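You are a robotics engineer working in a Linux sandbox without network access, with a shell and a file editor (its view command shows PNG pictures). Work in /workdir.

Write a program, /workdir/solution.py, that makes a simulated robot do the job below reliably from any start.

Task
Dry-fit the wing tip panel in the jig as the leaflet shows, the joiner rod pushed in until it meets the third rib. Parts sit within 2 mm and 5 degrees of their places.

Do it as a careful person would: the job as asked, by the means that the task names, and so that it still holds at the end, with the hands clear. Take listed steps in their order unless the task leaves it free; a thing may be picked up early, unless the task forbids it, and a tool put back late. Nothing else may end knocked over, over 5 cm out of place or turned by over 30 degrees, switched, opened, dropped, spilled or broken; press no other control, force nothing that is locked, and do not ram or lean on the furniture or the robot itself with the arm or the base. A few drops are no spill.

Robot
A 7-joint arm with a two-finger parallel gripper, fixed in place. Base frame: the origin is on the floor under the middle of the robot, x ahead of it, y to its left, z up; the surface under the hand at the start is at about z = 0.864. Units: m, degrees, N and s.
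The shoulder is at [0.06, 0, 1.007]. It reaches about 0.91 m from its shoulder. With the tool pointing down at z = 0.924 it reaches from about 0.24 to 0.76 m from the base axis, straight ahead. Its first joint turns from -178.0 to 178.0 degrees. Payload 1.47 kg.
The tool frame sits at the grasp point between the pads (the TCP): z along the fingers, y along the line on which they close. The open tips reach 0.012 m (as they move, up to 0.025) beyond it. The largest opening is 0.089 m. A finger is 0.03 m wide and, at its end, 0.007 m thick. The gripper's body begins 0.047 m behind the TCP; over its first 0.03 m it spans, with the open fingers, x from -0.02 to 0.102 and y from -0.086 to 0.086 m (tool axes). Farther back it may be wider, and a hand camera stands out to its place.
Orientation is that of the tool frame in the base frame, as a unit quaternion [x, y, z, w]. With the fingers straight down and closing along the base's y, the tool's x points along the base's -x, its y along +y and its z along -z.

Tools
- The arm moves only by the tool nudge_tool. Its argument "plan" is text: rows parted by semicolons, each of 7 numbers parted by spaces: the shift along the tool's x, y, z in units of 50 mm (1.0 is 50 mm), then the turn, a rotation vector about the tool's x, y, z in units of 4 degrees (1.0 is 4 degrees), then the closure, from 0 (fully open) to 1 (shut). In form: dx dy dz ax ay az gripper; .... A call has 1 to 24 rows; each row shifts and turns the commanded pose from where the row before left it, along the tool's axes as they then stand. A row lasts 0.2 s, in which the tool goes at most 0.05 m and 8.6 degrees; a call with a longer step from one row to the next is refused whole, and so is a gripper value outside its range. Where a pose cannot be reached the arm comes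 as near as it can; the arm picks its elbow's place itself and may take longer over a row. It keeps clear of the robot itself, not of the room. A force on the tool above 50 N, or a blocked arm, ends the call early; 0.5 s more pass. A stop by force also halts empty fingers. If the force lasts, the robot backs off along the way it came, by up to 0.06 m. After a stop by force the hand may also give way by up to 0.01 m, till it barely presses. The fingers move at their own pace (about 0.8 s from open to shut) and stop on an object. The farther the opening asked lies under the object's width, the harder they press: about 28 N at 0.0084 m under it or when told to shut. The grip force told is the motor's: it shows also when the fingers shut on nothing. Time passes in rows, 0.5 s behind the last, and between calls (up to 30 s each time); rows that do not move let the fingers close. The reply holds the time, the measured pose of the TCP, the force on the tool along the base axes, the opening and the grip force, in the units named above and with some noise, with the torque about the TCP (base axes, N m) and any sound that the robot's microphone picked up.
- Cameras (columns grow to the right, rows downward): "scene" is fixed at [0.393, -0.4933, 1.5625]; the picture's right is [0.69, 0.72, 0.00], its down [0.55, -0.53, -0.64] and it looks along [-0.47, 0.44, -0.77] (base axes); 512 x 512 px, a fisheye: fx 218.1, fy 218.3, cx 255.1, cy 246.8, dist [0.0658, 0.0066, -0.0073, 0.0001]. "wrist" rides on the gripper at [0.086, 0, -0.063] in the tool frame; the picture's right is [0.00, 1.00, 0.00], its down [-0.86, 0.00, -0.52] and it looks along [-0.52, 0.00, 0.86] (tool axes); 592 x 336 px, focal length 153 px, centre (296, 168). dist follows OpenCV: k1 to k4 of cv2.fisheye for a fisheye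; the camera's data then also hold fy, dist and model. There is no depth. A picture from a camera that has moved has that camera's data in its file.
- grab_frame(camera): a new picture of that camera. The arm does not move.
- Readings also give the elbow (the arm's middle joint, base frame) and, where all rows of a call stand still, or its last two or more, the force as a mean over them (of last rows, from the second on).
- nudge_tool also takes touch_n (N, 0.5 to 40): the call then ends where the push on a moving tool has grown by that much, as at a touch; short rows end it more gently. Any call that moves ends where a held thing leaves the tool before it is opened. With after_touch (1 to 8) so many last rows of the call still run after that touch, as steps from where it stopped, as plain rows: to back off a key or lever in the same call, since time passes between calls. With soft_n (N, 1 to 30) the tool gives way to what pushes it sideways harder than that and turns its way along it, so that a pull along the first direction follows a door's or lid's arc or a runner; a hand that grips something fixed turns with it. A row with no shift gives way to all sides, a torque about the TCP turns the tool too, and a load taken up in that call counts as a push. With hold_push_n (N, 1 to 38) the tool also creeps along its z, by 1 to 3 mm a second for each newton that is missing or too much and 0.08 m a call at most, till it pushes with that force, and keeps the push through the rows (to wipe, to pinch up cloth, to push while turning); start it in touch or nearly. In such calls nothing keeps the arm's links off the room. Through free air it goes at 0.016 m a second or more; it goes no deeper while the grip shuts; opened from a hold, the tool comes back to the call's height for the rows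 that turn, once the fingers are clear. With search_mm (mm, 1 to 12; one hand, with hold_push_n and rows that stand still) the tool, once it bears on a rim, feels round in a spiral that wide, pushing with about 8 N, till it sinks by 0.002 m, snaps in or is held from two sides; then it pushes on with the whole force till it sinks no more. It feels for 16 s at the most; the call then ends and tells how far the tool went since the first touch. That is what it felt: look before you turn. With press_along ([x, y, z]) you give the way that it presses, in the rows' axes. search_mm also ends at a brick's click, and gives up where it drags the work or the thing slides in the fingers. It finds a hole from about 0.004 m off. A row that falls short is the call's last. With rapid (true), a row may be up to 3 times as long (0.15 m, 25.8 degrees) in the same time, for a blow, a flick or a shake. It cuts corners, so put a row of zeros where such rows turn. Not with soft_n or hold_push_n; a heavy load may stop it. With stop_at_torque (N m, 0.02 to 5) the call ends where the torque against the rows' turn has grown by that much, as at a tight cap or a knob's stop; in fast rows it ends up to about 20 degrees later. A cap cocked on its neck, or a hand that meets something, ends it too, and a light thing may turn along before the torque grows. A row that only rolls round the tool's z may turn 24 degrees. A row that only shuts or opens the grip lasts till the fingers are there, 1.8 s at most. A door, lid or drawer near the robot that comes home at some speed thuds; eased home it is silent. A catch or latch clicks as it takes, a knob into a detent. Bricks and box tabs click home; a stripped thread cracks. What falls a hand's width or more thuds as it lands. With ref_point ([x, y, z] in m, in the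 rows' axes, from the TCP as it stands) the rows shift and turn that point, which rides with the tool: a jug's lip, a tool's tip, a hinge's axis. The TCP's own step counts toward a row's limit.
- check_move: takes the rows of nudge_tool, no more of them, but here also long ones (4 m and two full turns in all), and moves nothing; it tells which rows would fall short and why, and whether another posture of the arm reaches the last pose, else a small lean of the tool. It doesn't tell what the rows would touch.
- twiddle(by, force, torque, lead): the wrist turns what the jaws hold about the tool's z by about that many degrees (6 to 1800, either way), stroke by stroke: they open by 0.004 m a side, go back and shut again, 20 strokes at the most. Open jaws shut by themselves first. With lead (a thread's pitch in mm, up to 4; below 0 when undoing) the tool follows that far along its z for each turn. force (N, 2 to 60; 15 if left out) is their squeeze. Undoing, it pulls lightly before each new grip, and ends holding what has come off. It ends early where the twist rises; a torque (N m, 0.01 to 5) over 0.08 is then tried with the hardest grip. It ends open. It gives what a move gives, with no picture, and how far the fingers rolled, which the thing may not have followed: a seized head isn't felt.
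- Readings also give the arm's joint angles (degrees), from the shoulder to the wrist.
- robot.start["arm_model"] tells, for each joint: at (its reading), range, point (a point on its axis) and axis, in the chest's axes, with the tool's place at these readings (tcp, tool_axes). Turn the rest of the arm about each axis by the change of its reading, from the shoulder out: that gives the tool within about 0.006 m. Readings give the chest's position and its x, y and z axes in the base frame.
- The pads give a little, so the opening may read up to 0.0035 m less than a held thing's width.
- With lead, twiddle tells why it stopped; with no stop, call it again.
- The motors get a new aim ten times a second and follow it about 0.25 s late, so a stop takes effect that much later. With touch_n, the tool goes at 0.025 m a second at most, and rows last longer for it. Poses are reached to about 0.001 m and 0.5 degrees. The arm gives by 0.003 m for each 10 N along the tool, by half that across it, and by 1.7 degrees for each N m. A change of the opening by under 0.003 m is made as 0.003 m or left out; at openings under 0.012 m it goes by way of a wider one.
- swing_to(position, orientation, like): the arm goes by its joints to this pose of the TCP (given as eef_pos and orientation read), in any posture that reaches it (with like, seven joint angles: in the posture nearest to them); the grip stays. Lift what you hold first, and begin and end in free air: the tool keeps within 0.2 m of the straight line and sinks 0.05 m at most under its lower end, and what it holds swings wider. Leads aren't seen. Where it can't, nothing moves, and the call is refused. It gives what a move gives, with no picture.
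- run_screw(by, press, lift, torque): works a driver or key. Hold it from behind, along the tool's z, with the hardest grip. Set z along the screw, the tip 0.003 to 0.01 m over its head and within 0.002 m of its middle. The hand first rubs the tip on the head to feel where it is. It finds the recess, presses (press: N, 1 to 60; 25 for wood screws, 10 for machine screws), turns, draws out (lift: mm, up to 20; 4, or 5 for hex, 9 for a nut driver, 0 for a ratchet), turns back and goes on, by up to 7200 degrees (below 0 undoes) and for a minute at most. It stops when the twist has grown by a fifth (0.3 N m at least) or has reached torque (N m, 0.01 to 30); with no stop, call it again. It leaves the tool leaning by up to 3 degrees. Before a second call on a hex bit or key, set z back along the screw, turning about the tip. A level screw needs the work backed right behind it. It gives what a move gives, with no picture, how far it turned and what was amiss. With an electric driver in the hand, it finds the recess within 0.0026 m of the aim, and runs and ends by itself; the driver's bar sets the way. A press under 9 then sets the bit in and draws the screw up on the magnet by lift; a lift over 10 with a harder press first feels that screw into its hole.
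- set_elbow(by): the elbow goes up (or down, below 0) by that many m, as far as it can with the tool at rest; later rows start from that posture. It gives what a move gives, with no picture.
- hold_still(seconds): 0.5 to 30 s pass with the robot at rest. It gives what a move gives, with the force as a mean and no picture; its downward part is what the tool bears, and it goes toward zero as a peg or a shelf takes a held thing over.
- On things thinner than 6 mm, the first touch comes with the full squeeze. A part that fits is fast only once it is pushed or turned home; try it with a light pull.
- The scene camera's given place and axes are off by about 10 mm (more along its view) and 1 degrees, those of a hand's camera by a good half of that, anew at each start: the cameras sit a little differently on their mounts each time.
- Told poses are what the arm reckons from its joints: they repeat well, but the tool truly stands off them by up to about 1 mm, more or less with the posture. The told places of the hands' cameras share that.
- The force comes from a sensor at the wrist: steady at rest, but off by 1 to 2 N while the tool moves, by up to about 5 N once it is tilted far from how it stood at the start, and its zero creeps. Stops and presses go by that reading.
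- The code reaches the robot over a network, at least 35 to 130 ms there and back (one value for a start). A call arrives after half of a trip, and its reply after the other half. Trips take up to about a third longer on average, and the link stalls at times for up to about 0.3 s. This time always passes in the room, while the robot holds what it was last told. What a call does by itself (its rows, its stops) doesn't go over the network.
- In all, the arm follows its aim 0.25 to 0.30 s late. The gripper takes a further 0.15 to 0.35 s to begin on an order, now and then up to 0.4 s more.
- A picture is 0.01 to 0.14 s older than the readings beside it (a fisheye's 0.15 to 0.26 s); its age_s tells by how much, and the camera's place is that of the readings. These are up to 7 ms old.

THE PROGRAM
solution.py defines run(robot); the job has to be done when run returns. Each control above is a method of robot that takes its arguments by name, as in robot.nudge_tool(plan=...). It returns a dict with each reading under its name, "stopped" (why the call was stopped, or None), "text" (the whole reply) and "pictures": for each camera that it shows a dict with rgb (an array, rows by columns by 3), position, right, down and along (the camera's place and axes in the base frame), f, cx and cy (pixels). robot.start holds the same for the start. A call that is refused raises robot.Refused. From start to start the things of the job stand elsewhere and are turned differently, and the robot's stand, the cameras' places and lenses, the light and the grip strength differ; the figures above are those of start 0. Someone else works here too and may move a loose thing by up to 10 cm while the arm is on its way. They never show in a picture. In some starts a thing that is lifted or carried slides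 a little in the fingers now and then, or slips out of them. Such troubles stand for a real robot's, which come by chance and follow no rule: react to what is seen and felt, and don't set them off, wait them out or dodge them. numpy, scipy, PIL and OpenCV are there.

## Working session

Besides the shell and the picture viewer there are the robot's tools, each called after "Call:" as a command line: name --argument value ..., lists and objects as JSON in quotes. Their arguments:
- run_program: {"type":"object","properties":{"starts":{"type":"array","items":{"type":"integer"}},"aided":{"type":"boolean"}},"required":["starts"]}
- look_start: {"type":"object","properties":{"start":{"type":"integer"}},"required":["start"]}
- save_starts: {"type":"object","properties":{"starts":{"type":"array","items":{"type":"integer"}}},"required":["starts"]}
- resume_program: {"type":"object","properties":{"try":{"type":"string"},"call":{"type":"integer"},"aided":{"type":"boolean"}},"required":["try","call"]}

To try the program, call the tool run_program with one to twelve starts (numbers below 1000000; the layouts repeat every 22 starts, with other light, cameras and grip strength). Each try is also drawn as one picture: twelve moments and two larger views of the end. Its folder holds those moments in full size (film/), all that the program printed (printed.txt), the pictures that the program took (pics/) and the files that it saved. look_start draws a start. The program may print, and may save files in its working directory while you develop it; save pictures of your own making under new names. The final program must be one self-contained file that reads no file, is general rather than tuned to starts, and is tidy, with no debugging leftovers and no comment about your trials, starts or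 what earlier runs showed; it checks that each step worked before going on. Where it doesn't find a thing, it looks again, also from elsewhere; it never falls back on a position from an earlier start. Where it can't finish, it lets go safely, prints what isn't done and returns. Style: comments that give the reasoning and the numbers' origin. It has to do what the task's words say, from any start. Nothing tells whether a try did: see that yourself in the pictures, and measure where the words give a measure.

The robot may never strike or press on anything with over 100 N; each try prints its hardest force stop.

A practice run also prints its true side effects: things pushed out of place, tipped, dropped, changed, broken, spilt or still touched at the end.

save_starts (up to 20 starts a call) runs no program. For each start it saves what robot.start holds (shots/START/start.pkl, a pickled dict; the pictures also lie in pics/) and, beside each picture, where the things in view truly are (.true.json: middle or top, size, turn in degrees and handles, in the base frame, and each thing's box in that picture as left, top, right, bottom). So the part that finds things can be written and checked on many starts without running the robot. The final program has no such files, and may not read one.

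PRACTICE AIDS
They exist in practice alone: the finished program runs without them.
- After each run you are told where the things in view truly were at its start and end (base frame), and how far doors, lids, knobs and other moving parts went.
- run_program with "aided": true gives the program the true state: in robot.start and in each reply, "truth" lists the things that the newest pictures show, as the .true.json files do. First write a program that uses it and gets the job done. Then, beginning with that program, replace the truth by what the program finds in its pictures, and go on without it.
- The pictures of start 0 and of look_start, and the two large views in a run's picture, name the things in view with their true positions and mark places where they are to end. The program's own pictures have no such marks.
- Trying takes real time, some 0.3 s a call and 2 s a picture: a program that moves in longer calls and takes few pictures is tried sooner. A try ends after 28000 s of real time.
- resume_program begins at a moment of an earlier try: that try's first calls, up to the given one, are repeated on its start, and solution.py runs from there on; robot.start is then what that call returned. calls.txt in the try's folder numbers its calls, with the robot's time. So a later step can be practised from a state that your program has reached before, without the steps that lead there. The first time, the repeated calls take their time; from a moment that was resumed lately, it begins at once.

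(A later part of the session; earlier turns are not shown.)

```bash
cd /workdir && cat runs/029_start38/notes.txt | cut -c1-220 | head -150
```

```text
   jig [4.21 3.27 0.43 0.01 0.79 0.39] 0.86
   jig [-3.69 -0.68 -0.6  -0.05 -0.6  -0.31] 0.85
   jig [ 0.69 -4.69  0.44  0.03 -0.47  0.51] 0.87
   jig [-1.22  3.12 -0.62  0.03  0.43 -0.56] 0.85
   jig [ 0.33  1.    0.43 -0.02 -0.    0.04] 0.88
   survey [339.46 523.39 879.8  -44.95   0.     0.  ] [ 3.44  3.83 -0.78  0.5  -0.3   0.33]
KEEP survey t 35.0
WILL DROP ['rib1', 'rib5', 'block', 'nose', 'rod']
main spar stand [-0.12  0.34 -0.24  0.03  0.13  0.34] 0.76
   part [-0.03 -0.04 -0.38  0.01 -0.05 -0.15] 0.94
   grip 2.8 [0.  0.4 0.3] [-0.24  0.04 -0.7  -0.07 -0.09 -0.21]
   in hand [ 0.01  0.07 -0.32  0.27 -0.07 -0.01] 0.92 2.8 jig [-0.26 -0.43 -0.18 -0.06 -0.08 -0.01]
    post [-0.49 -0.48 16.86 -0.16  0.02 -0.18]
    down True -0.7 [ 0.22  0.23 -0.74 -0.16  0.02 -0.18] [-0.07  0.35  0.6 ]
   press (-100, -39.5, 17.4)
    down True -0.0 [-0.16  0.24 -0.02 -0.21  0.04 -0.08] [ 0.14 -0.    0.8 ]
   press (100, -39.5, 17.4)
    down True 0.2 [ 0.05 -0.08  0.18 -0.06 -0.02 -0.09] [0.21 0.07 0.7 ]
   heights [-0.   0.2]
KEEP spar t 84.8
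trailing edge stand [ 0.15 -0.08 -0.1  -0.01  0.    0.09] 0.76
   part [-0.04  0.   -0.13  0.02 -0.03  0.12] 0.97
   grip 26.0 [0.1 0.  0. ] [-0.08 -0.18 -0.46  0.08  0.05  0.11]
   in hand [ 0.16 -0.09  0.1  -0.29  0.08  0.03] 0.91 26.0 jig [-0.1  -0.15 -0.2   0.   -0.06 -0.05]
    down True -0.2 [-0.23 -0.44 -0.18  6.91 -0.14  0.02] [0.   0.14 0.3 ]
    guides [ 0.15 -2.16  0.25  7.23 -0.01  0.02] [-0.14  0.85 -0.3 ]
   press (-100, 75, 3.7)
    down True -1.1 [-0.24 -0.42 -1.12 -0.06 -0.02 -0.09] [ 0.28 -1.13  0.8 ]
   press (100, 75, 3.7)
    down True -0.8 [ 0.24  0.42 -0.83  0.    0.12  0.03] [ 0.07 -0.07  0.4 ]
   heights [-1.1 -0.8]
KEEP edge t 128.8
rib 2 of the holder stand [-0.4   0.17 -0.28  0.03  0.03  0.15] 0.79
['rib 2 of the holder', 'rib 5 of the holder', 'rib 1 of the holder', 'rib 3 of the holder', 'rib 4 of the holder', 'rib 6 of the holder']
rib 2 of the holder stand [ 0.05  0.05 -0.18 -0.01 -0.02  0.34] 0.79
   part [-0.02 -0.    0.04  0.06  0.04 -0.05] 0.5
   grip 2.8 [ 0.1  0.1 -0.1] [-0.05  0.19 -0.12  0.13 -0.12 -0.18]
DROPPED the rib 2 of the holder slipped out of the fingers
  look over [ 235.83 -106.39   66.51   88.68    0.      0.  ] t 158.1 search 0
   stand [ 0.21 -0.51  0.23 -0.01 -0.01  0.39] 0.73
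   part [ 4.58  1.41 -0.27  0.84 -0.17  0.12] 0.2
   seek [ 248.08 -107.7     1.5    87.8    -0.34   89.49] 0.39 [0.39 0.39 0.29 0.17 0.16 0.16 0.16 0.15 0.13 0.13]
   seek [ 248.38 -108.44    1.01   88.08   -1.59   87.65] 0.4 [0.4  0.39 0.39 0.39 0.29 0.17 0.15 0.14 0.13 0.13]
   seek [ 248.38 -108.44    1.01   88.08   -1.59   87.65] 0.4 [0.4  0.39 0.39 0.39 0.27 0.25 0.25 0.17 0.16 0.14]
  look over [ 248.38 -108.44    1.01   88.08    0.      0.  ] t 161.0 search 1
   stand [-0.05  0.1   0.54  0.01  0.11  0.38] 0.77
   part [ 4.28 -0.11  0.09  1.48  0.02 -0.3 ] 0.26
   seek [ 247.76 -107.7     1.78   87.68   -0.2    90.01] 0.39 [0.39 0.39 0.27 0.27 0.17 0.16 0.16 0.15 0.15 0.14]
   seek [ 247.76 -107.7     1.78   87.68   -0.2    90.01] 0.39 [0.39 0.39 0.39 0.27 0.27 0.26 0.16 0.13 0.11 0.11]
   seek [ 247.79 -107.78    1.7    87.71   -0.5    89.53] 0.39 [0.39 0.39 0.39 0.38 0.28 0.27 0.17 0.17 0.16 0.15]
   off the bed [222.79  -9.28   0.2   87.71  -0.5    0.  ] 89.53
   grab [-7.    0.   -2.49 -0.    0.    0.  ] 38.02 0
   grip 29.5 [0.3 0.  1.1] [-0.16 -0.08  0.19 -0.2  -0.02 -0.26]
    down True 0.8 [-0.12 -0.77  0.76  0.02 -0.24  0.28] [-0.07 -0.35  0.6 ]
  look over [  7.02 -98.5    1.5   -0.     0.     0.  ] t 252.8 search 2
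   stand [-3.59  0.67  0.47  0.93 -0.08  0.28] 0.68
   part [10.42 -1.43  0.05 -1.27 -0.83  0.01] 0.17
   seek [  7.29 -97.96   0.39  -0.83  -0.13  81.03] 0.51 [0.51 0.5  0.47 0.46 0.35 0.34 0.29 0.27 0.23 0.17]
   off the bed [-17.71   0.54  -1.11  -0.83  -0.13   0.  ] 81.03
   under 11 25.3 True [-1.46 -0.03  4.6   0.11  0.2  -0.22] [-0.4 -0.2  0.4]
   scoop 0.0 [-0.1  0.1 -0.4]
  look over [  7.29 -97.96   0.39  -0.83   0.     0.  ] t 295.2 search 3
   stand [ 0.48  0.01  0.38  0.02 -0.1   0.32] 0.67
   part [ 9.4  -0.99  0.03 -0.98 -0.78  0.01] 0.16
   seek [  7.66 -84.75   1.49  -4.23  -0.39  79.65] 0.52 [0.52 0.52 0.33 0.33 0.24 0.24 0.23 0.23 0.22 0.17]
   off the bed [-17.34  13.75  -0.01  -4.23  -0.39   0.  ] 79.65
   grab [ -2.     0.15  -4.7  180.     0.     0.  ] 37.8 46
   grip 37.9 [-0.5 -0.3  0.5] [ 0.42  0.42  2.51  0.15 -0.05 -0.1 ]
  look over [  7.66 -84.75   1.49  -4.23   0.     0.  ] t 330.8 search 4
   stand [-0.45  0.1   0.58 -0.02 -0.05  0.23] 0.65
   part [11.12 -1.12  0.02 -0.89 -0.54  0.01] 0.16
   seek [  7.45 -84.85   1.3   -4.26  -0.3   77.74] 0.5 [0.5  0.5  0.45 0.44 0.32 0.28 0.27 0.21 0.2  0.17]
   off the bed [-17.55  13.65  -0.2   -4.26  -0.3   -0.  ] 77.74
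   grab [ -2.     0.15  -5.11 180.     0.     0.  ] 37.73 46
   grip 37.9 [-0.5 -0.5  0.1] [-0.49 -0.22  3.31  0.07  0.05  0.1 ]
  look over [  7.45 -84.85   1.3   -4.26   0.     0.  ] t 365.7 search 5
   stand [ 0.34 -0.34  0.42  0.   -0.06  0.29] 0.62
   part [ 5.14  1.47 -0.11 -0.78 -0.51 -0.02] 0.14
   seek [  7.5  -84.93   1.76  -4.17  -0.57  78.54] 0.5 [0.5  0.5  0.45 0.45 0.33 0.33 0.29 0.24 0.22 0.2 ]
   off the bed [-17.5   13.57   0.26  -4.17  -0.57   0.  ] 78.54
   grab [ -2.     0.15  -5.   180.     0.     0.  ] 37.76 46
   grip 37.9 [-0.2 -0.6  0.4] [-0.46  0.11  2.53  0.08  0.01 -0.26]
  look over [  7.5  -84.93   1.76  -4.17   0.     0.  ] t 397.6 search 6
   stand [-0.58  0.06  0.83 -0.02 -0.02  0.33] 0.64
   part [10.86  0.4   0.05 -0.38 -0.41  0.01] 0.14
   seek [  7.72 -84.41   2.92  -4.23  -0.22  84.72] 0.5 [0.5  0.5  0.43 0.43 0.31 0.3  0.3  0.28 0.23 0.21]
   off the bed [-17.28  14.09   1.42  -4.23  -0.22   0.  ] 84.72
   grab [ -2.     0.15  -3.49 180.     0.     0.  ] 37.86 0
   grip 0.0 [ 0.2 -0.3  3.6] [-0.06 -0.36  2.87 -0.01  0.    0.  ]
  look over [  7.72 -84.41   2.92  -4.23   0.     0.  ] t 436.2 search 7
   stand [ 0.03  0.42  0.83  0.07 -0.04  0.37] 0.65
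   part [ 5.35  1.14 -0.2  -0.68 -0.54 -0.02] 0.13
   seek [  6.89 -88.01   2.98  -4.53  -0.71  77.21] 0.5 [0.5  0.49 0.49 0.49 0.28 0.26 0.26 0.2  0.17 0.17]
   off the bed [-18.11  10.49   1.48  -4.53  -0.71   0.  ] 77.21
   grab [  3.     0.29  -5.29 180.     0.     0.  ] 32.41 46
   grip 32.1 [ 0.  -0.6  0.5] [ 0.27 -0.17  2.32 -0.06  0.05  0.1 ]
  look over [  6.89 -88.01   2.98  -4.53   0.     0.  ] t 470.4 search 8
   stand [-0.03 -0.27  1.14 -0.05 -0.01  0.3 ] 0.67
   part [10.64 -1.07 -0.06 -0.84 -0.59 -0.01] 0.13
   seek [  6.86 -88.61   2.61  -4.72  -0.12  76.15] 0.51 [0.51 0.51 0.51 0.51 0.29 0.29 0.25 0.25 0.23 0.21]
   off the bed [-18.14   9.89   1.11  -4.72  -0.12  -0.  ] 76.15
   grab [ -2.     0.15  -5.42 180.     0.     0.  ] 37.64 46
   grip 37.9 [-0.2  0.   0.2] [ 0.3   0.18  2.21  0.28  0.21 -0.1 ]
Traceback (most recent call last):
  File "solution.py", line 1396, in install
    self.fetch(part)
    ~~~~~~~~~~^^^^^^
  File "solution.py", line 1367, in fetch
    self.pick(part)
    ~~~~~~~~~^^^^^^
  File "solution.py", line 952, in pick
    if self.take(part, seen.pose if seen.support > 0.4 and attempt % 2 == 0 else self.recover(part, seen.pose)):
       ~~~~~~~~~^^^^^^^^^^^^^^^^^^^^^^^^^^^^^^^^^^^^^^^^^^^^^^^^^^^^^^^^^^^^^^^^^^^^^^^^^^^^^^^^^^^^^^^^^^^^^^^
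  File "solution.py", line 937, in take
    self.lift(part, inv(square @ frame(hold[0, 3], 0, hold[2, 3], pitch=angles(hold)[1])))
    ~~~~~~~~~^^^^^^^^^^^^^^^^^^^^^^^^^^^^^^^^^^^^^^^^^^^^^^^^^^^^^^^^^^^^^^^^^^^^^^^^^^^^^
  File "solution.py", line 1542, in bad
    arm.rise(job.bench + CLEAR); arm.grip(0)
    ~~~~~~~~^^^^^^^^^^^^^^^^^^^
  File "solution.py", line 702, in rise
    self.go(leaning(above(self.aim, z - self.aim[2, 3])), stride)
    ~~~~~~~^^^^^^^^^^^^^^^^^^^^^^^^^^^^^^^^^^^^^^^^^^^^^^^^^^^^^^
  File "solution.py", line 678, in go
    stopped = self.follow(self.way_to(goal, stride))
  File "solution.py", line 672, in follow
    self.check_hold()
    ~~~~~~~~~~~~~~~^^
  File "solution.py", line 638, in check_hold
    raise Dropped(part, self.pose @ held)
<run_path>.Dropped: the rib 2 of the holder slipped out of the fingers

During handling of the above exception, another exception occurred:

Traceback (most recent call last):
  File "solution.py", line 1552, in run
    job.install(step); keep(job, name)
    ~~~~~~~~~~~^^^^^^
  File "solution.py", line 1406, in install
    self.recover(part, drop.pose)
    ~~~~~~~~~~~~^^^^^^^^^^^^^^^^^
  File "solution.py", line 1183, in recover
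    raise Trouble(f"the {part.name} could not be brought back")
<run_path>.Trouble: the rib 2 of the holder could not be brought back
```

```bash
cd /workdir && wc -l src/*.py && cat src/10_geometry.py src/20_kit.py
```

```text
  153 src/10_geometry.py
   90 src/20_kit.py
  315 src/30_vision.py
  174 src/40_arm.py
  233 src/50_job.py
  218 src/55_recover.py
  241 src/60_fit.py
   48 src/70_run.py
   55 src/90_debug.py
 1527 total
"""Dry-fits a model wing's tip panel in its jig, in the order of the leaflet.

Lengths are in mm and angles in degrees; a pose is a 4 x 4 matrix with its z axis up.
"""
from collections import namedtuple
from functools import cached_property
from itertools import product

import cv2
import numpy as np
from numpy.linalg import inv, norm
from scipy.spatial.transform import Rotation


class Trouble(Exception):
    """A step did not work out; the text says what was seen or felt."""


class Dropped(Trouble):
    """A part has left the fingers; pose tells where it was when that was noticed."""

    def __init__(self, part, pose):
        super().__init__(f"the {part.name} slipped out of the fingers")
        self.pose = pose


# ---------------------------------------------------------------- poses

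def frame(x=0.0, y=0.0, z=0.0, yaw=0.0, pitch=0.0, roll=0.0):
    pose = np.eye(4)
    pose[:3, :3] = Rotation.from_euler("ZYX", [yaw, pitch, roll], degrees=True).as_matrix()
    pose[:3, 3] = x, y, z
    return pose


def twist(six):
    """The pose for a shift and a rotation vector."""
    pose = np.eye(4)
    pose[:3, :3] = Rotation.from_rotvec(six[3:], degrees=True).as_matrix()
    pose[:3, 3] = six[:3]
    return pose


def untwist(pose):
    return np.r_[pose[:3, 3], Rotation.from_matrix(pose[:3, :3]).as_rotvec(degrees=True)]


def carry(pose, points):
    return np.asarray(points, float) @ pose[:3, :3].T + pose[:3, 3]


def angles(pose):
    """Yaw, pitch and roll, as frame takes them."""
    return Rotation.from_matrix(pose[:3, :3]).as_euler("ZYX", degrees=True)


def level(pose, z=None):
    """The same place and heading without any tilt."""
    return frame(pose[0, 3], pose[1, 3], pose[2, 3] if z is None else z, angles(pose)[0])


def wrap(angle):
    return (angle + 180) % 360 - 180


# ---------------------------------------------------------------- solids

class Prism:
    """An outline drawn out along one axis. The outline is given in the two axes that follow
    that one (y z, z x or x y); the far cap may slope along the outline's second axis."""

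    def __init__(self, outline, axis, low, high, slope=0.0):
        flat = np.array(outline, float)
        after = np.roll(flat, -1, axis=0)
        if np.sum(flat[:, 0] * after[:, 1] - flat[:, 1] * after[:, 0]) < 0:
            flat = flat[::-1]
        self.outline, self.low, self.high, self.slope = flat, low, high, slope
        self.sides = np.roll(flat, -1, axis=0) - flat
        self.order = [(axis + 1) % 3, (axis + 2) % 3, axis]

        count = len(flat)
        near = np.c_[flat, np.full(count, low)]
        far = np.c_[flat, high + slope * flat[:, 1]]
        out = np.c_[self.sides[:, 1], -self.sides[:, 0], np.zeros(count)]
        out /= norm(out, axis=1, keepdims=True)
        under, over = np.tile([0, 0, -1.0], (count, 1)), np.tile([0, -slope, 1.0], (count, 1))
        # An edge is its two ends and the normals of the two faces that meet in it.
        edges = np.vstack([np.stack([near, np.roll(near, -1, axis=0), out, under], axis=1),
                           np.stack([far, np.roll(far, -1, axis=0), out, over], axis=1),
                           np.stack([near, far, out, np.roll(out, 1, axis=0)], axis=1)])
        self.edges = edges[..., np.argsort(self.order)]
        self.bounds = np.array([near.min(axis=0), far.max(axis=0)])

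    def blocks(self, starts, ways):
        """Which of these rays pass through the solid."""
        starts, ways = starts[:, self.order], ways[:, self.order] + 1e-12
        spans = (self.bounds[:, None] - starts) / ways
        near = np.flatnonzero(np.maximum(spans.min(axis=0).max(axis=1), 0) < spans.max(axis=0).min(axis=1))
        blocked = np.zeros(len(starts), bool)
        if len(near):
            start, way = starts[near, None], ways[near, None]
            gap = self.outline - start[..., :2]
            across = way[..., 0] * self.sides[:, 1] - way[..., 1] * self.sides[:, 0] + 1e-12
            run = (gap[..., 0] * self.sides[:, 1] - gap[..., 1] * self.sides[:, 0]) / across
            share = (gap[..., 0] * way[..., 1] - gap[..., 1] * way[..., 0]) / across
            wall = (share >= 0) & (share < 1)
            hit = start + run[..., None] * way
            between = (hit[..., 2] > self.low) & (hit[..., 2] < self.high + self.slope * hit[..., 1])
            blocked[near] = (wall & between & (run > 0)).any(axis=1)
            # A cap is met inside the outline if an odd number of walls lies beyond that point.
            for height, slope in ((self.low, 0.0), (self.high, self.slope)):
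                cap = (height + slope * start[..., 1] - start[..., 2]) / (way[..., 2] - slope * way[..., 1])
                blocked[near] |= (cap[:, 0] > 0) & ((wall & (run > cap)).sum(axis=1) % 2 == 1)
        return blocked


def box(x0, x1, y0, y1, z0, z1):
    return Prism([(x0, y0), (x1, y0), (x1, y1), (x0, y1)], 2, z0, z1)


def round_bar(length, diameter):
    turn = np.radians(np.arange(0, 360, 15))
    return Prism(diameter / 2 * np.c_[np.cos(turn), np.sin(turn)], 0, -length / 2, length / 2)


def points_on(shape):
    """Points along all edges, at most 3 mm apart."""
    edges = np.vstack([prism.edges for prism in shape])
    return np.vstack([np.linspace(start, end, int(norm(end - start) / 3) + 2) for start, end in edges[:, :2]])


def core_of(shape):
    """The frame in the middle of a shape, with x along its length."""
    low, high = points_on(shape).min(axis=0), points_on(shape).max(axis=0)
    return frame(*(low + high) / 2, 90 * np.argmax(high - low))


def size_of(shape):
    """Length, width and height."""
    return np.ptp(carry(inv(core_of(shape)), points_on(shape)), axis=0)


DEBUG = []  #D
# A shape is a list of prisms; a body is a shape at a pose.
Body = namedtuple("Body", "shape pose")


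def alone(shape):
    return [Body(shape, np.eye(4))]


def placed(pose, bodies):
    return [Body(body.shape, pose @ body.pose) for body in bodies]


# ---------------------------------------------------------------- the kit
# All sizes were measured in close pictures of the parts. The jig's frame has its origin in the
# middle of the plan, x from root to tip and y from the leading to the trailing edge.

BENCH_Z = 864.0                  # the task's figure; the fingertips feel for the true height
BOARD = 16.3                     # the plan lies this far over the bench
FRONT_EDGE = -100.0              # of the board under the plan
CLEAR = 75.0                     # at this height over the bench a held part passes over the finished panel
STATIONS = (-125, -75, -25, 25, 75, 125)
SPAR_Y = -35.0
RIB_Y = -10.0                    # a rib's middle; its slot is 25 ahead of that
BORE = (-11.0, 12.3)             # y and z of the holes for the rod


def clamp_jaw(x, side):
    section = [(1.8, 0), (11, 0), (11, 8.8), (3.3, 8.8), (1.8, 6.8)]
    return Prism([(SPAR_Y + side * y, z) for y, z in section], 0, x - 8, x + 8)


JIG = [box(-165, 165, -95, 95, -0.01, 0),
       box(-159.3, -148.1, -42.8, -27.2, 0, 25.7), box(-159.3, -148.1, -80.8, -67.2, 0, 17.7),
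       box(-159.3, -148.1, 63.1, 79, 0, 4.5),
       box(148.1, 159.3, 29.1, 79, 0, 4.5), box(148.1, 159.3, -64.9, -23, 0, 9.7)]
for _x in (-100, 0, 100):
    JIG += [clamp_jaw(_x, 1), clamp_jaw(_x, -1),
            box(_x - 8, _x + 8, 52.1, 58.6, 0, 3.4), box(_x - 15, _x + 15, 85.6, 94.8, 0, 4.4)]
BUILDING_BOARD = [box(-170, 170, FRONT_EDGE, 100, -BOARD, -0.3)]


def notched(depth_from, depth_to):
    """The six notches along one side of a 295 mm stick, as (x, depth) corners."""
    corners = [(-147.5, depth_from)]
    for x in STATIONS:
        corners += [(x - 1.8, depth_from), (x - 1.8, depth_to), (x + 1.8, depth_to), (x + 1.8, depth_from)]
    return corners + [(147.5, depth_from)]


# Flat parts have their origin in the middle of the underside, round ones on the axis.
SPAR = [Prism([(z, x) for x, z in notched(18, 9)] + [(0, 147.5), (0, -147.5)], 1, -1.5, 1.5)]
TRAILING_EDGE = [Prism(notched(-13, -6.3) + [(147.5, 13), (-147.5, 13)], 2, 0, 4.5, slope=-7 / 26)]
TOP_SPAR = [box(-136.5, 136.5, -3, 3, 0, 6)]
DOWEL = [round_bar(273, 6)]
ROD = [round_bar(130, 10)]

_CHIN = [(-45, 0), (-57, 0.6), (-66, 1.5), (-72.5, 4.6), (-75, 8.9), (-72.5, 12.6), (-67.4, 17)]
_CHEEK = [(-60.6, 20.5), (-55, 22.7), (-47, 24.8), (-38, 26.2), (-28.3, 26.9)]
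_BACK = [(-21.7, 27), (-10, 26.4), (0, 25.2), (15, 22.6), (30, 19), (45, 14.8), (60, 10.2)]
RIB = [Prism(_CHIN + [(-67.4, 10.5), (-60.6, 10.5)] + _CHEEK + [(-28.3, 21), (-21.7, 21)] + _BACK
             + [(75, 5), (75, 0), (-23.3, 0), (-23.3, 9), (-26.7, 9), (-26.7, 0)], 0, -1.5, 1.5)]
# The tip block has the ribs' outline and origin, without the notches and the end of the tail.
TIP_BLOCK = [Prism(_CHIN + _CHEEK + _BACK + [(68, 7.8), (68, 0), (-23.1, 0), (-23.1, 18.5), (-26.9, 18.5), (-26.9, 0)],
                   0, -10, 10)]

# The three grey-blue stands, each with its origin on the bench.
RIB_HOLDER = [box(-90, 90, -65.2, 59.4, 0, 7.7), box(-90, 90, -51.5, -42, 7.7, 15.7), box(-90, 90, 29, 41, 7.7, 15.7)]
STICK_REST = [box(-80, 80, -54, 50, 0, 3), box(-80, -70, -54, 50, 3, 17.6), box(70, 80, -54, 50, 3, 17.6)]
_FORK = [(-17.3, 3), (17.3, 3), (17.3, 18), (5.5, 18), (5.5, 14.6), (-5.5, 14.6), (-5.5, 18), (-17.3, 18)]
ROD_REST = [box(-45.3, 45.3, -17.3, 17.3, 0, 3), Prism(_FORK, 0, -45.3, -35.3), Prism(_FORK, 0, 35.3, 45.3)]

# A stand: its shape, the room that it takes with its parts, the size and height of the patch of colour
# that it makes from above, and how it may be turned against that patch. The tip block lies on the
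# bare bench and is its own patch.
Stand = namedtuple("Stand", "name shape extent patch height yaws")
STICKS = Stand("stick rest", STICK_REST, (300, 115), (160, 90), 10, (0, 180))
RIBS = Stand("rib holder", RIB_HOLDER, (185, 155), (175, 120), 10, (0, 180))
JOINER = Stand("joiner rest", ROD_REST, (135, 40), (90, 35), 8, (0,))
BARE = Stand("tip block", [], (25, 155), (140, 20), 20, (90, 270))
STANDS = [STICKS, RIBS, JOINER, BARE]

# A part: where it lies on its stand, the hand's pose on it, its width between the fingers, and how much
# wider they open for it.
Part = namedtuple("Part", "name shape stand stored grip width play", defaults=[11])
# Sticks are taken 50 mm from the jig's middle, where neither clamps nor ribs are in the way.
MAIN_SPAR = Part("main spar", SPAR, STICKS, frame(0, 0, 10.8), frame(-50, 0, 9.5, 180), 3)
EDGE = Part("trailing edge", TRAILING_EDGE, STICKS, frame(0, 33.9, 17.6), frame(50, 0, -1.2, 180), 26)
NOSE = Part("leading edge dowel", DOWEL, STICKS, frame(0, -46.9, 19.3), frame(roll=12) @ frame(-39.5, 0, -5, 180), 6)
CAP = Part("top spar", TOP_SPAR, STICKS, frame(0, -23.9, 16.2), frame(-39.5, 0, -1, 180), 6)
# Ribs are taken just behind the slot, with the hand leaning 10 degrees to reach the root stations.
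HELD_RIBS = [Part(f"rib {slot + 1} of the holder", RIB, RIBS, frame(28 * slot - 70, 0, 8.2),
                  frame(0, 0, 6, 90, -10), 3) for slot in range(6)]
# The block ends up against the last rib, so the fingers may take its crown only.
BLOCK = Part("tip block", TIP_BLOCK, BARE, frame(), frame(0, -22, 20.5, 90), 20, 16)
# The rod is taken behind the fork of its rest, which lets it pass both bores in one grip.
JOINER_ROD = Part("joiner rod", ROD, JOINER, frame(0, 0, 19.6), frame(-63, 0, -5), 10)
PARTS = [MAIN_SPAR, EDGE, *HELD_RIBS, BLOCK, NOSE, CAP, JOINER_ROD]

# Ways to move a part in search of its seat: along the jig, across it and round the upright.
ALONG, ACROSS, ROUND = np.eye(6)[[0, 1, 5]]
```

```bash
cd /workdir && cat src/30_vision.py src/40_arm.py
```

```text
# ---------------------------------------------------------------- seeing

# The hand's frame stands upright between the fingertips, with x toward the camera.
# Nearly shut, the tips reach 25 mm beyond the tool frame, which points down.
TOOL = frame(z=25, roll=180)


def tip_height(opening):
    """How far the fingertips stand over the hand's origin; the fingers swing on an arc."""
    return np.interp(opening, [0, 8, 13, 27, 36, 60, 89], [0.8, -0.1, -0.3, -0.1, 0.5, 4.5, 12.8])


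def hand_shape(opening):
    """Fingers, links and palm, with a margin: what the hand hides from its own camera."""
    inner, tip = opening / 2 - 1, tip_height(opening) - 1.5
    side = [(inner, tip), (inner + 10, tip), (inner + 11, tip + 15), (inner + 17, tip + 20),
            (inner + 22, tip + 40), (95, 66), (95, 90), (inner, 90)]
    return [Prism([(sign * y, z) for y, z in side], 0, -17, 17) for sign in (1, -1)] + [box(-25, 25, -95, 95, 66, 120)]


def ramp(values, low, high):
    return np.clip((values - low) / (high - low), 0, 1)


def sample(image, pixels, method=cv2.INTER_LINEAR):
    pixels = np.clip(pixels, -10, 2000).astype(np.float32)
    return cv2.remap(image, pixels[..., 0], pixels[..., 1], method, borderMode=cv2.BORDER_REPLICATE)


class Camera:
    """The wrist camera's lens, and its place on the hand as told at first and as measured later."""

    def __init__(self, picture, hand):
        self.told = self.mount = inv(hand) @ self.told_pose(picture)
        self.focal = picture["f"]
        self.centre = np.array([picture["cx"], picture["cy"]]) - 0.5     # pixel middles count from 0

    @staticmethod
    def told_pose(picture):
        pose = np.eye(4)
        axes = np.column_stack([picture["right"], picture["down"], picture["along"]])
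        pose[:3, :3] = Rotation.from_matrix(axes).as_matrix()
        pose[:3, 3] = 1000 * np.array(picture["position"])
        return pose


class View:
    """One wrist picture and the pose of the hand that took it."""

    def __init__(self, camera, picture, hand, opening):
        self.camera, self.hand = camera, hand.copy()
        # The camera's axes are told with one more decimal than the tool's quaternion.
        self.hand[:3, :3] = (Camera.told_pose(picture) @ inv(camera.told))[:3, :3]
        self.image = picture["rgb"].astype(np.float32) / 255
        # The lens blurs the light itself, so only in linear values do edges keep their place.
        self.light = self.image ** 2.2
        self.gripper = Body(hand_shape(opening), self.hand)
        self.known = np.zeros(self.image.shape[:2], np.float32)

    @property
    def eye(self):
        return self.hand @ self.camera.mount

    def pixels(self, points):
        local = carry(inv(self.eye), points)
        return local[..., :2] / np.maximum(local[..., 2:], 1e-3) * self.camera.focal + self.camera.centre

    def shows(self, points, bodies=()):
        """Which points lie inside the picture, with neither the hand nor these bodies in the way."""
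        pixels = self.pixels(points)
        shown = np.all((pixels > 4) & (pixels < np.array(self.image.shape[1::-1]) - 5), axis=1)
        for body in (self.gripper, *bodies):
            left = np.flatnonzero(shown)
            back = inv(body.pose)
            starts = carry(back, points[left])
            ways = carry(back, self.eye[:3, 3]) - starts
            ways /= norm(ways, axis=1, keepdims=True)
            for prism in body.shape:
                shown[left[prism.blocks(starts + 0.3 * ways, ways)]] = False
        return shown

    def outline(self, pose, parts, others=(), spacing=2.5):
        """Points on the edges that should show of the parts (bodies within the frame at pose),
        in that frame, and the edges' normals in the picture."""
        edges = []
        for part in parts:
            own = np.vstack([prism.edges for prism in part.shape]) @ part.pose[:3, :3].T
            own[:, :2] += part.pose[:3, 3]
            edges.append(own)
        edges = np.vstack(edges)
        ends = self.pixels(carry(pose, edges[:, :2]))
        counts = np.clip(norm(ends[:, 1] - ends[:, 0], axis=1) / spacing, 0.6, 150).round().astype(int)
        edges = np.repeat(edges, counts, axis=0)
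        share = np.concatenate([(np.arange(count) + 0.5) / count for count in counts])
        along = edges[:, 1] - edges[:, 0]
        points = edges[:, 0] + share[:, None] * along
        facing = np.einsum("nij,nj->ni", edges[:, 2:], carry(inv(pose), self.eye[:3, 3]) - points) > 0
        sharp = np.sum(edges[:, 2] * edges[:, 3], axis=1) < 0.6
        keep = np.flatnonzero((facing[:, 0] != facing[:, 1]) | (facing[:, 0] & sharp))
        keep = keep[self.shows(carry(pose, points[keep]), [*placed(pose, parts), *others])]
        points, along = points[keep], along[keep]
        run = self.pixels(carry(pose, points + 0.01 * along)) - self.pixels(carry(pose, points))
        return points, run[:, ::-1] * [-1, 1] / (norm(run, axis=1, keepdims=True) + 1e-12)

    def nearest_edges(self, pixels, normals, reach):
        """How far along each normal the nearest good edge lies (px), and a weight for it."""
        steps = np.arange(-reach - 1, reach + 1.01, 0.25)
        line = pixels[:, None] + steps[:, None] * normals[:, None]
        aside = (normals[:, ::-1] * [-1, 1])[:, None]
        profile = sum(sample(self.light, line + shift * aside, cv2.INTER_CUBIC) for shift in (-0.8, 0, 0.8)) / 3
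        # Contrast counts relative to the brightness, since the arm's shadow is deep.
        bright = np.abs(profile).mean(axis=(1, 2))[:, None] + 1e-3
        contrast = norm(profile[:, 4:] - profile[:, :-4], axis=2) / (bright + 0.2 * np.sqrt(bright))
        before, peak, after, steps = contrast[:, :-2], contrast[:, 1:-1], contrast[:, 2:], steps[3:-3]
        merit = peak * ((peak >= before) & (peak > after)) * np.exp(-(steps / reach) ** 2)
        best = np.arange(len(pixels)), merit.argmax(axis=1)
        bend = np.minimum(before[best] - 2 * peak[best] + after[best], -1e-9)
        offsets = steps[best[1]] + np.clip(0.125 * (before[best] - after[best]) / bend, -0.25, 0.25)
        return offsets, ramp(peak[best], 0.1, 0.4) * (merit[best] > 0)

    @cached_property
    def gradients(self):
        smooth = cv2.GaussianBlur(self.image, (0, 0), 0.6)
        scale = cv2.blur(self.image.mean(axis=2), (5, 5))[..., None] + 0.2
        return [cv2.Sobel(smooth, -1, *way, scale=1 / 8) / scale for way in ((1, 0), (0, 1))]

    def edge_strength(self, pixels, normals):
        """0 to 1: how clearly an edge with that normal runs through each pixel. What is overlooked counts as faint."""
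        dx, dy = (sample(gradient, pixels) for gradient in self.gradients)
        nx, ny = normals.astype(np.float32).T[..., None]
        clear = np.maximum(norm(dx * nx + dy * ny, axis=-1) - norm(dy * nx - dx * ny, axis=-1), 0)
        return np.where(sample(self.known, pixels) > 0.5, 0.1, clear / (clear + 0.12))

    def overlook(self, bodies):
        """Takes the hand and the edges of these bodies out of edge_strength, so that only what is new counts."""
        rows, columns = np.indices(self.known.shape)
        rays = np.c_[(np.c_[columns.ravel(), rows.ravel()] - self.camera.centre) / self.camera.focal, np.ones(rows.size)]
        self.known = 1 - self.shows(carry(self.eye, 300 * rays)).reshape(rows.shape).astype(np.float32)
        for pixel in self.pixels(self.outline(np.eye(4), bodies, spacing=1)[0]):
            cv2.circle(self.known, (16 * pixel).astype(int).tolist(), 16, 1, -1, shift=4)


def slopes(function, count):
    """The function's value at zero and its derivatives there, on a last axis."""
    value = function(np.zeros(count))
    return value, np.stack([(function(step) - value) / 0.01 for step in 0.01 * np.eye(count)], axis=-1)


def robust_step(residuals, jacobian, weights, scale, sigma, prior):
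    """One weighted least squares step that outliers hardly pull on. The unknowns stand at
    prior and are held to zero with the spreads in sigma."""
    hold = 1 / np.maximum(sigma, 1e-4) ** 2
    step = np.zeros(len(hold))
    for _ in range(6):
        # An edge point is good to about 0.4 px, as neighbours share their errors.
        trust = weights / (1 + ((residuals - jacobian @ step) / scale) ** 2) / 0.4 ** 2
        matrix = jacobian.T @ (trust[:, None] * jacobian) + np.diag(hold)
        step = np.linalg.solve(matrix, jacobian.T @ (trust * residuals) - hold * prior)
    return step


Fit = namedtuple("Fit", "pose support")


def fit(views, pose, parts, sigma, others=(), reaches=(2, 1.5, 1.25)):
    """Moves a group of parts till their edges lie on those in the views. Sigma tells how far the
    pose may be off in its own axes; support is the share of the edges that were found."""
    guess, support = pose, 0.0
    for reach in reaches:
        found = []
        for view in views:
            points, normals = view.outline(pose, parts, others)
            if len(points):
                pixels, jacobian = slopes(lambda six: view.pixels(carry(pose @ twist(six), points)), 6)
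                found.append((*view.nearest_edges(pixels, normals, reach), np.einsum("ni,nij->nj", normals, jacobian)))
        if sum(len(entry[0]) for entry in found) < 8:
            return Fit(guess, 0.0)
        offsets, weights, jacobian = map(np.concatenate, zip(*found))
        step = robust_step(offsets, jacobian, weights, reach / 3, sigma, untwist(inv(guess) @ pose))
        pose = pose @ twist(step)
        support = np.mean((np.abs(offsets - jacobian @ step) < 0.7) & (weights > 0.2))
    return Fit(pose, support)


def comb(views, pose, parts, spans, steps, others=(), most=350, pieces=1):
    """Tries every pose on a grid round the given one, spans to either side in its own six axes, with at most
    so many edge points a view. Gives the pose whose edges lie best on the pictures', and how well they do.
    Over several pieces of the outline that is a geometric mean, which one strong edge cannot carry."""
    axes = [np.arange(-np.ceil(span / step), np.ceil(span / step) + 1) * step
            for span, step in zip(spans, np.broadcast_to(steps, 6))]
    grid = np.stack(np.meshgrid(*axes), axis=-1).reshape(-1, 6)
    scores = np.zeros(len(grid))
    for view in views:
        points, normals = view.outline(pose, parts, others)
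        if len(points) < 8:
            continue
        every = len(points) // most + 1
        points, normals = points[::every], normals[::every]
        for some in np.array_split(np.arange(len(grid)), len(grid) // 1500 + 1):
            turned = points @ Rotation.from_rotvec(grid[some, 3:], degrees=True).as_matrix().transpose(0, 2, 1)
            strength = view.edge_strength(view.pixels(carry(pose, turned + grid[some, None, :3])), normals)
            logs = [np.log(piece.mean(axis=1) + 0.02) for piece in np.array_split(strength, pieces, axis=1)]
            scores[some] += np.exp(np.mean(logs, axis=0)) / len(views)
    return (pose @ twist(grid[scores.argmax()]) if scores.any() else pose), scores.max()


def seek(views, near, shape, known):
    """Finds a long thing that lies anyhow within 100 mm and 60 degrees of the level frame near, and up to 36 mm over it.
    The first view tells along which lines it may lie, the others how high and how steeply. Gives pose and score."""
    core, (length, width, height) = core_of(shape), size_of(shape)
    step = np.degrees(3 / length)                        # the turn that moves its ends by 1.5 mm
    # What is higher than wide may have fallen over, and what is thin besides may lean on something.
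    rolls, tilt = ((0, 90, -90, 45, -45), 24) if height > 3 * width else ((0, 90, -90) if height > width else (0,), 0)
    lines, found = [], []
    for roll, aside, yaw in product(rolls, (-70, 0, 70), range(-52, 53, 15)):
        lying = [Body(shape, frame(roll=roll) @ inv(core))]
        start = near @ frame(0, aside, 18 + (width if roll else height) / 2, yaw)
        lines.append((*comb(views[:1], start, lying, (36, 35, 0, 0, 0, 7.5), (12, 1.5, 1, 1, 1, step), most=64, pieces=8), lying))
    for pose, _, lying in sorted(lines, key=lambda line: -line[1])[:10]:
        for spans, steps, most in (((0, 7.5, 18, 0, 12 * step, 3 * step), (1, 1.5, 2, 1, 1.5 * step, step), 48),
                                   ((70, 1, 0, 0, 0, 0), 1, 200),
                                   ((2, 2, 1, tilt, step, step), (1, 1, 1, 8, step, step), 120)):
            pose, _ = comb(views, pose, lying, spans, steps, most=most, pieces=8)
        pose = fit(views, pose, lying, (2, 1, 1, tilt / 4, 0.5, 0.5), known, reaches=(2, 2, 1.5, 1.25)).pose
        found.append((pose @ lying[0].pose, comb(views, pose, lying, np.zeros(6), 1, pieces=8)[1]))
    DEBUG[:] = found  #D
    return max(found, key=lambda find: find[1])


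class Map:
    """What a view shows of a level plane, as if seen from straight above."""
    CELL = 2.5

    def __init__(self, view, middle, radius):
        self.middle = np.array(middle, float)
        ticks = np.arange(-int(radius / self.CELL), int(radius / self.CELL) + 1) * self.CELL
        self.points = self.middle + np.stack(np.meshgrid(ticks, ticks, [0.0]), axis=-1)[:, :, 0]
        self.shown = view.shows(self.points.reshape(-1, 3)).reshape(len(ticks), -1)
        self.rgb = sample(cv2.GaussianBlur(view.image, (0, 0), 0.5), view.pixels(self.points))

    def patches(self, likeness, length, width, count=3):
        """The best places for a rectangle that is alike inside and unlike round its rim, as
        (contrast, pose), with the pose's x along the length."""
        likeness = (likeness * self.shown).astype(np.float32)
        size, hub = likeness.shape, (len(likeness) // 2,) * 2
        inner = np.array([int(length / self.CELL) | 1, int(width / self.CELL) | 1])
        outer = inner + 10
        best, heading = np.full(size, -1.0), np.zeros(size)
        for yaw in range(0, 180, 3):
            turn = cv2.getRotationMatrix2D(hub, yaw, 1)
            turned = cv2.warpAffine(likeness, turn, size)
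            inside, around = (cv2.boxFilter(turned, -1, cells.tolist(), normalize=False, borderType=cv2.BORDER_CONSTANT)
                              for cells in (inner, outer))
            contrast = inside / inner.prod() - (around - inside) / (outer.prod() - inner.prod())
            contrast = cv2.warpAffine(contrast, turn, size, flags=cv2.INTER_LINEAR | cv2.WARP_INVERSE_MAP)
            heading[contrast > best] = yaw
            best = np.maximum(best, contrast)
        found = []
        for _ in range(count):
            cell = np.unravel_index(best.argmax(), size)
            found.append((best[cell], frame(*self.points[cell], heading[cell])))
            best[norm(self.points - self.points[cell], axis=2) < 0.6 * length] = -1
        return found


def blueness(rgb):
    """Blue over red: about 0.35 for the bench, 0.6 for balsa, 1 for paper and 1.3 for the stands."""
    return rgb[..., 2] / (rgb[..., 0] + 0.01)


def paper_white(rgb):
    return ramp(blueness(rgb), 0.72, 0.85) * ramp(rgb.min(axis=-1), 0.3, 0.5)


def stand_blue(rgb):
    """Grey-blue, with the gaps filled where ribs or sticks lie on it."""
    blue = cv2.blur(ramp(blueness(rgb), 1.0, 1.15) * ramp(rgb[..., 2], 0.12, 0.2), (2, 2))
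    return cv2.morphologyEx(blue, cv2.MORPH_CLOSE, cv2.getStructuringElement(cv2.MORPH_ELLIPSE, (13, 13)))


def balsa_pale(rgb):
    return ramp(blueness(rgb), 0.42, 0.6) * ramp(-blueness(rgb), -0.9, -0.78) * ramp(rgb[..., 0], 0.2, 0.5)


def calibrate(camera, views, seen, height):
    """Measures the camera's mount from views of the jig with the hand turned different
    ways. Seen holds the jig's pose as each view has it, height is the plan's as the fingertips
    felt it. Gives the jig's pose."""
    marks = []
    for view, pose in zip(views, seen):
        points, normals = view.outline(pose, alone(JIG))
        pixels = view.pixels(carry(pose, points))
        offsets, weights = view.nearest_edges(pixels, normals, 1.25)
        marks.append((points, normals, pixels + offsets[:, None] * normals, weights))
    mount, jig = camera.mount, level(seen[-1], height)

    def places(unknowns):
        camera.mount = mount @ twist(unknowns[:6])
        result = []
        for view, (points, normals, found, _), slip in zip(views, marks, unknowns[12:].reshape(-1, 6)):
            pose = view.hand @ twist(slip) @ inv(view.hand) @ jig @ twist(unknowns[6:12])
            result.append(np.sum((view.pixels(carry(pose, points)) - found) * normals, axis=1))
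        return np.concatenate(result)

    # The mount is off by some 6 mm and 0.6 degrees, and the arm by about 0.4 mm in each posture.
    sigma = np.r_[[8] * 3, [1] * 3, 20, 20, 0.15, 0.2, 0.2, 5, np.tile([0.4] * 3 + [0.12] * 3, len(views))]
    weights, unknowns = np.concatenate([mark[3] for mark in marks]), np.zeros(len(sigma))
    for scale in (30, 3, 0.5, 0.4):
        misses, jacobian = slopes(lambda change: places(unknowns + change), len(sigma))
        unknowns = unknowns + robust_step(-misses, jacobian, weights, scale, sigma, unknowns)
    if np.median(np.abs(places(unknowns))) > 0.5:
        raise Trouble("the views of the jig do not agree")
    return jig @ twist(unknowns[6:12])


# ---------------------------------------------------------------- moving

SHOULDER = np.array([60.0, 0.0])
FULL_OPENING = 88.8


def bearing(pose):
    """The direction from the shoulder to a pose."""
    x, y = pose[:2, 3] - SHOULDER
    return np.degrees(np.arctan2(y, x))


def wrist_turn(pose):
    """The hand's heading against the arm's; the last joint follows it, and ends at 175 degrees."""
    return wrap(angles(pose)[0] - bearing(pose))


def spare_reach(pose):
    """What is left of the arm's length. By the arm model, the wrist lies 272 mm behind the fingertips
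    and 76 mm nearer the shoulder, and upper arm and forearm make 649 mm."""
    up = pose[:3, 2]
    out = pose[:3, 3] + 272 * up - [*SHOULDER, 1007]
    across = out - (out @ up) * up
    return 649 - norm(out - 76 * across / norm(across))


def leaning(pose, swivel=None, least=0):
    """The pose, tilted back as far as it takes to reach it: about the y axis of the swivel frame,
    or else about the fingertips and straight toward the robot."""
    swivel = frame(*pose[:3, 3], bearing(pose)) if swivel is None else swivel
    for lean in range(least, 36):
        tilted = swivel @ frame(pitch=-lean) @ inv(swivel) @ pose
        if spare_reach(tilted) > 12:
            break
    return tilted


def above(pose, height):
    return frame(z=height) @ pose


class Arm:
    """Moves the hand frame. Rows count from the commanded pose, so that is kept as the aim."""

    def __init__(self, robot):
        self.robot = robot
        self.closure = 0.0
        self.hold(None)
        self.note(robot.start)
        self.aim = self.pose
        self.camera = Camera(robot.start["pictures"]["wrist"], self.pose)

    def note(self, reply):
        tool = np.eye(4)
        tool[:3, :3] = Rotation.from_quat(reply["orientation"]).as_matrix()
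        tool[:3, 3] = 1000 * np.array(reply["eef_pos"])
        self.pose = tool @ inv(TOOL)
        self.opening = 1000 * reply["grip_width"]
        self.force = np.array(reply["contact_force"], float)
        self.torque = np.array(reply["torque"], float)
        self.reply = reply

    def fits(self, width):
        """Whether the fingers have shut on that width. The pads give by up to 0.6 mm, and the ribs differ by as much."""
        return self.closure == 1 and abs(self.opening - width) < 1.5

    def hold(self, part, held=None):
        """From now on the fingers are watched. Held is the part's pose in the hand."""
        self.part, self.held, self.width = part, held, self.opening if part else None

    def check_hold(self):
        if self.part and not self.fits(self.width):
            # A part that has only turned between the pads stops them again; empty fingers run shut.
            part, held = self.part, self.held
            self.hold(None)
            self.grip(0)
            if self.fits(0):
                raise Dropped(part, self.pose @ held)
            self.hold(part, held)

    def look(self):
        picture = self.robot.grab_frame(camera="wrist")["pictures"]["wrist"]
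        return View(self.camera, picture, self.pose, self.opening)

    def way_to(self, goal, stride):
        """Poses along the straight line. The wrist turns the way round that avoids its stop, and the
        lean is carried over apart from that turn, so that it keeps pointing at the robot."""
        start, end = (np.r_[pose[:3, 3], untwist(pose @ inv(level(pose)))[3:], angles(pose)[0]] for pose in (self.aim, goal))
        end[6] = start[6] + wrap(bearing(goal) - bearing(self.aim)) + wrist_turn(goal) - wrist_turn(self.aim)
        count = int(max(norm(end[:3] - start[:3]) / stride, norm(end[3:] - start[3:]) / 8)) + 1
        return [twist(step[:6]) @ frame(yaw=step[6]) for step in np.linspace(start, end, count + 1)[1:]]

    def plan(self, poses):
        rows = []
        for before, after in zip([self.aim, *poses], poses):
            row = untwist(inv(before @ TOOL) @ after @ TOOL) / [50, 50, 50, 4, 4, 4]
            rows.append(" ".join(f"{value:.5f}" for value in (*row, self.closure)))
        return "; ".join(rows)

    def follow(self, poses, **options):
        """Runs through the poses, one row each. Tells why the robot stopped early, if it did."""
        for first in range(0, len(poses), 24):
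            some = poses[first:first + 24]
            self.note(self.robot.nudge_tool(plan=self.plan(some), **options))
            if self.reply["stopped"]:
                # After a stop the commanded pose lies on the rows' line, as far along as the hand got.
                line = (before @ twist(share * untwist(inv(before) @ after))
                        for before, after in zip([self.aim, *some], some) for share in np.linspace(-0.5, 1, 25))
                self.aim = min(line, key=lambda pose: norm(untwist(inv(pose) @ self.pose)))
                break
            self.aim = some[-1]
        self.check_hold()
        return self.reply["stopped"]

    def go(self, goal, stride=40):
        """A move through free air. What it misses by tells how far the aim had drifted."""
        for _ in range(2):
            stopped = self.follow(self.way_to(goal, stride))
            miss = untwist(inv(goal) @ self.pose)
            if not stopped and norm(miss[:3]) < 2.5 and norm(miss[3:]) < 1.5:
                return
            if stopped:
                break
            self.square_up()
        raise Trouble(f"the arm did not get through ({stopped or 'out of reach'})")

    def swing(self, goal, like=None):
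        """A move by the joints, as a rule into the posture with the elbow up and the wrist unwound."""
        tool = goal @ TOOL
        like = like or [bearing(goal), 10, 0, 90, 0, 80, -wrist_turn(goal)]
        self.note(self.robot.swing_to(position=(tool[:3, 3] / 1000).tolist(), like=[float(angle) for angle in like],
                                      orientation=Rotation.from_matrix(tool[:3, :3]).as_quat().tolist()))
        self.aim = self.pose if self.reply["stopped"] else goal
        self.check_hold()

    def square_up(self):
        """Each touch leaves some doubt about the commanded pose. A swing on the spot sets it anew."""
        self.swing(self.pose, self.reply["joint angles"])

    def rise(self, z, stride=40):
        if self.aim[2, 3] < z - 0.5:
            self.go(leaning(above(self.aim, z - self.aim[2, 3])), stride)

    def travel(self, goal, clear):
        """Up to a clear height, across and down; the way up is saved if the hand is over the goal already."""
        if norm((goal - self.aim)[:2, 3]) > 12 or norm(untwist(inv(goal) @ self.aim)[3:]) > 5:
            self.rise(clear)
        self.go(leaning(above(goal, max(min(clear, self.aim[2, 3]) - goal[2, 3], 0))))
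        if self.aim[2, 3] > goal[2, 3] + 0.5 and self.feel(goal, 6, 20):
            raise Trouble("the hand met something on its way down")

    def feel(self, goal, force, stride=5):
        """Moves till the push has grown by that force; tells whether it met something."""
        return bool(self.follow(self.way_to(goal, stride), touch_n=force))

    def touch(self, goal, force, stride=3):
        """As feel, for a measurement: noise may stop the hand in the air, but hardly twice in one place."""
        for _ in range(8):
            before = self.pose
            if not self.feel(goal, force, stride):
                return False
            if norm((self.pose - before)[:3, 3]) < 1:
                return True
        return False

    def set_opening(self, opening):
        self.closure = float(np.clip(1 - opening / FULL_OPENING, 0, 1))

    def grip(self, opening):
        """Works the fingers with the arm at rest."""
        self.set_opening(opening)
        self.follow([self.aim] * 3)
```

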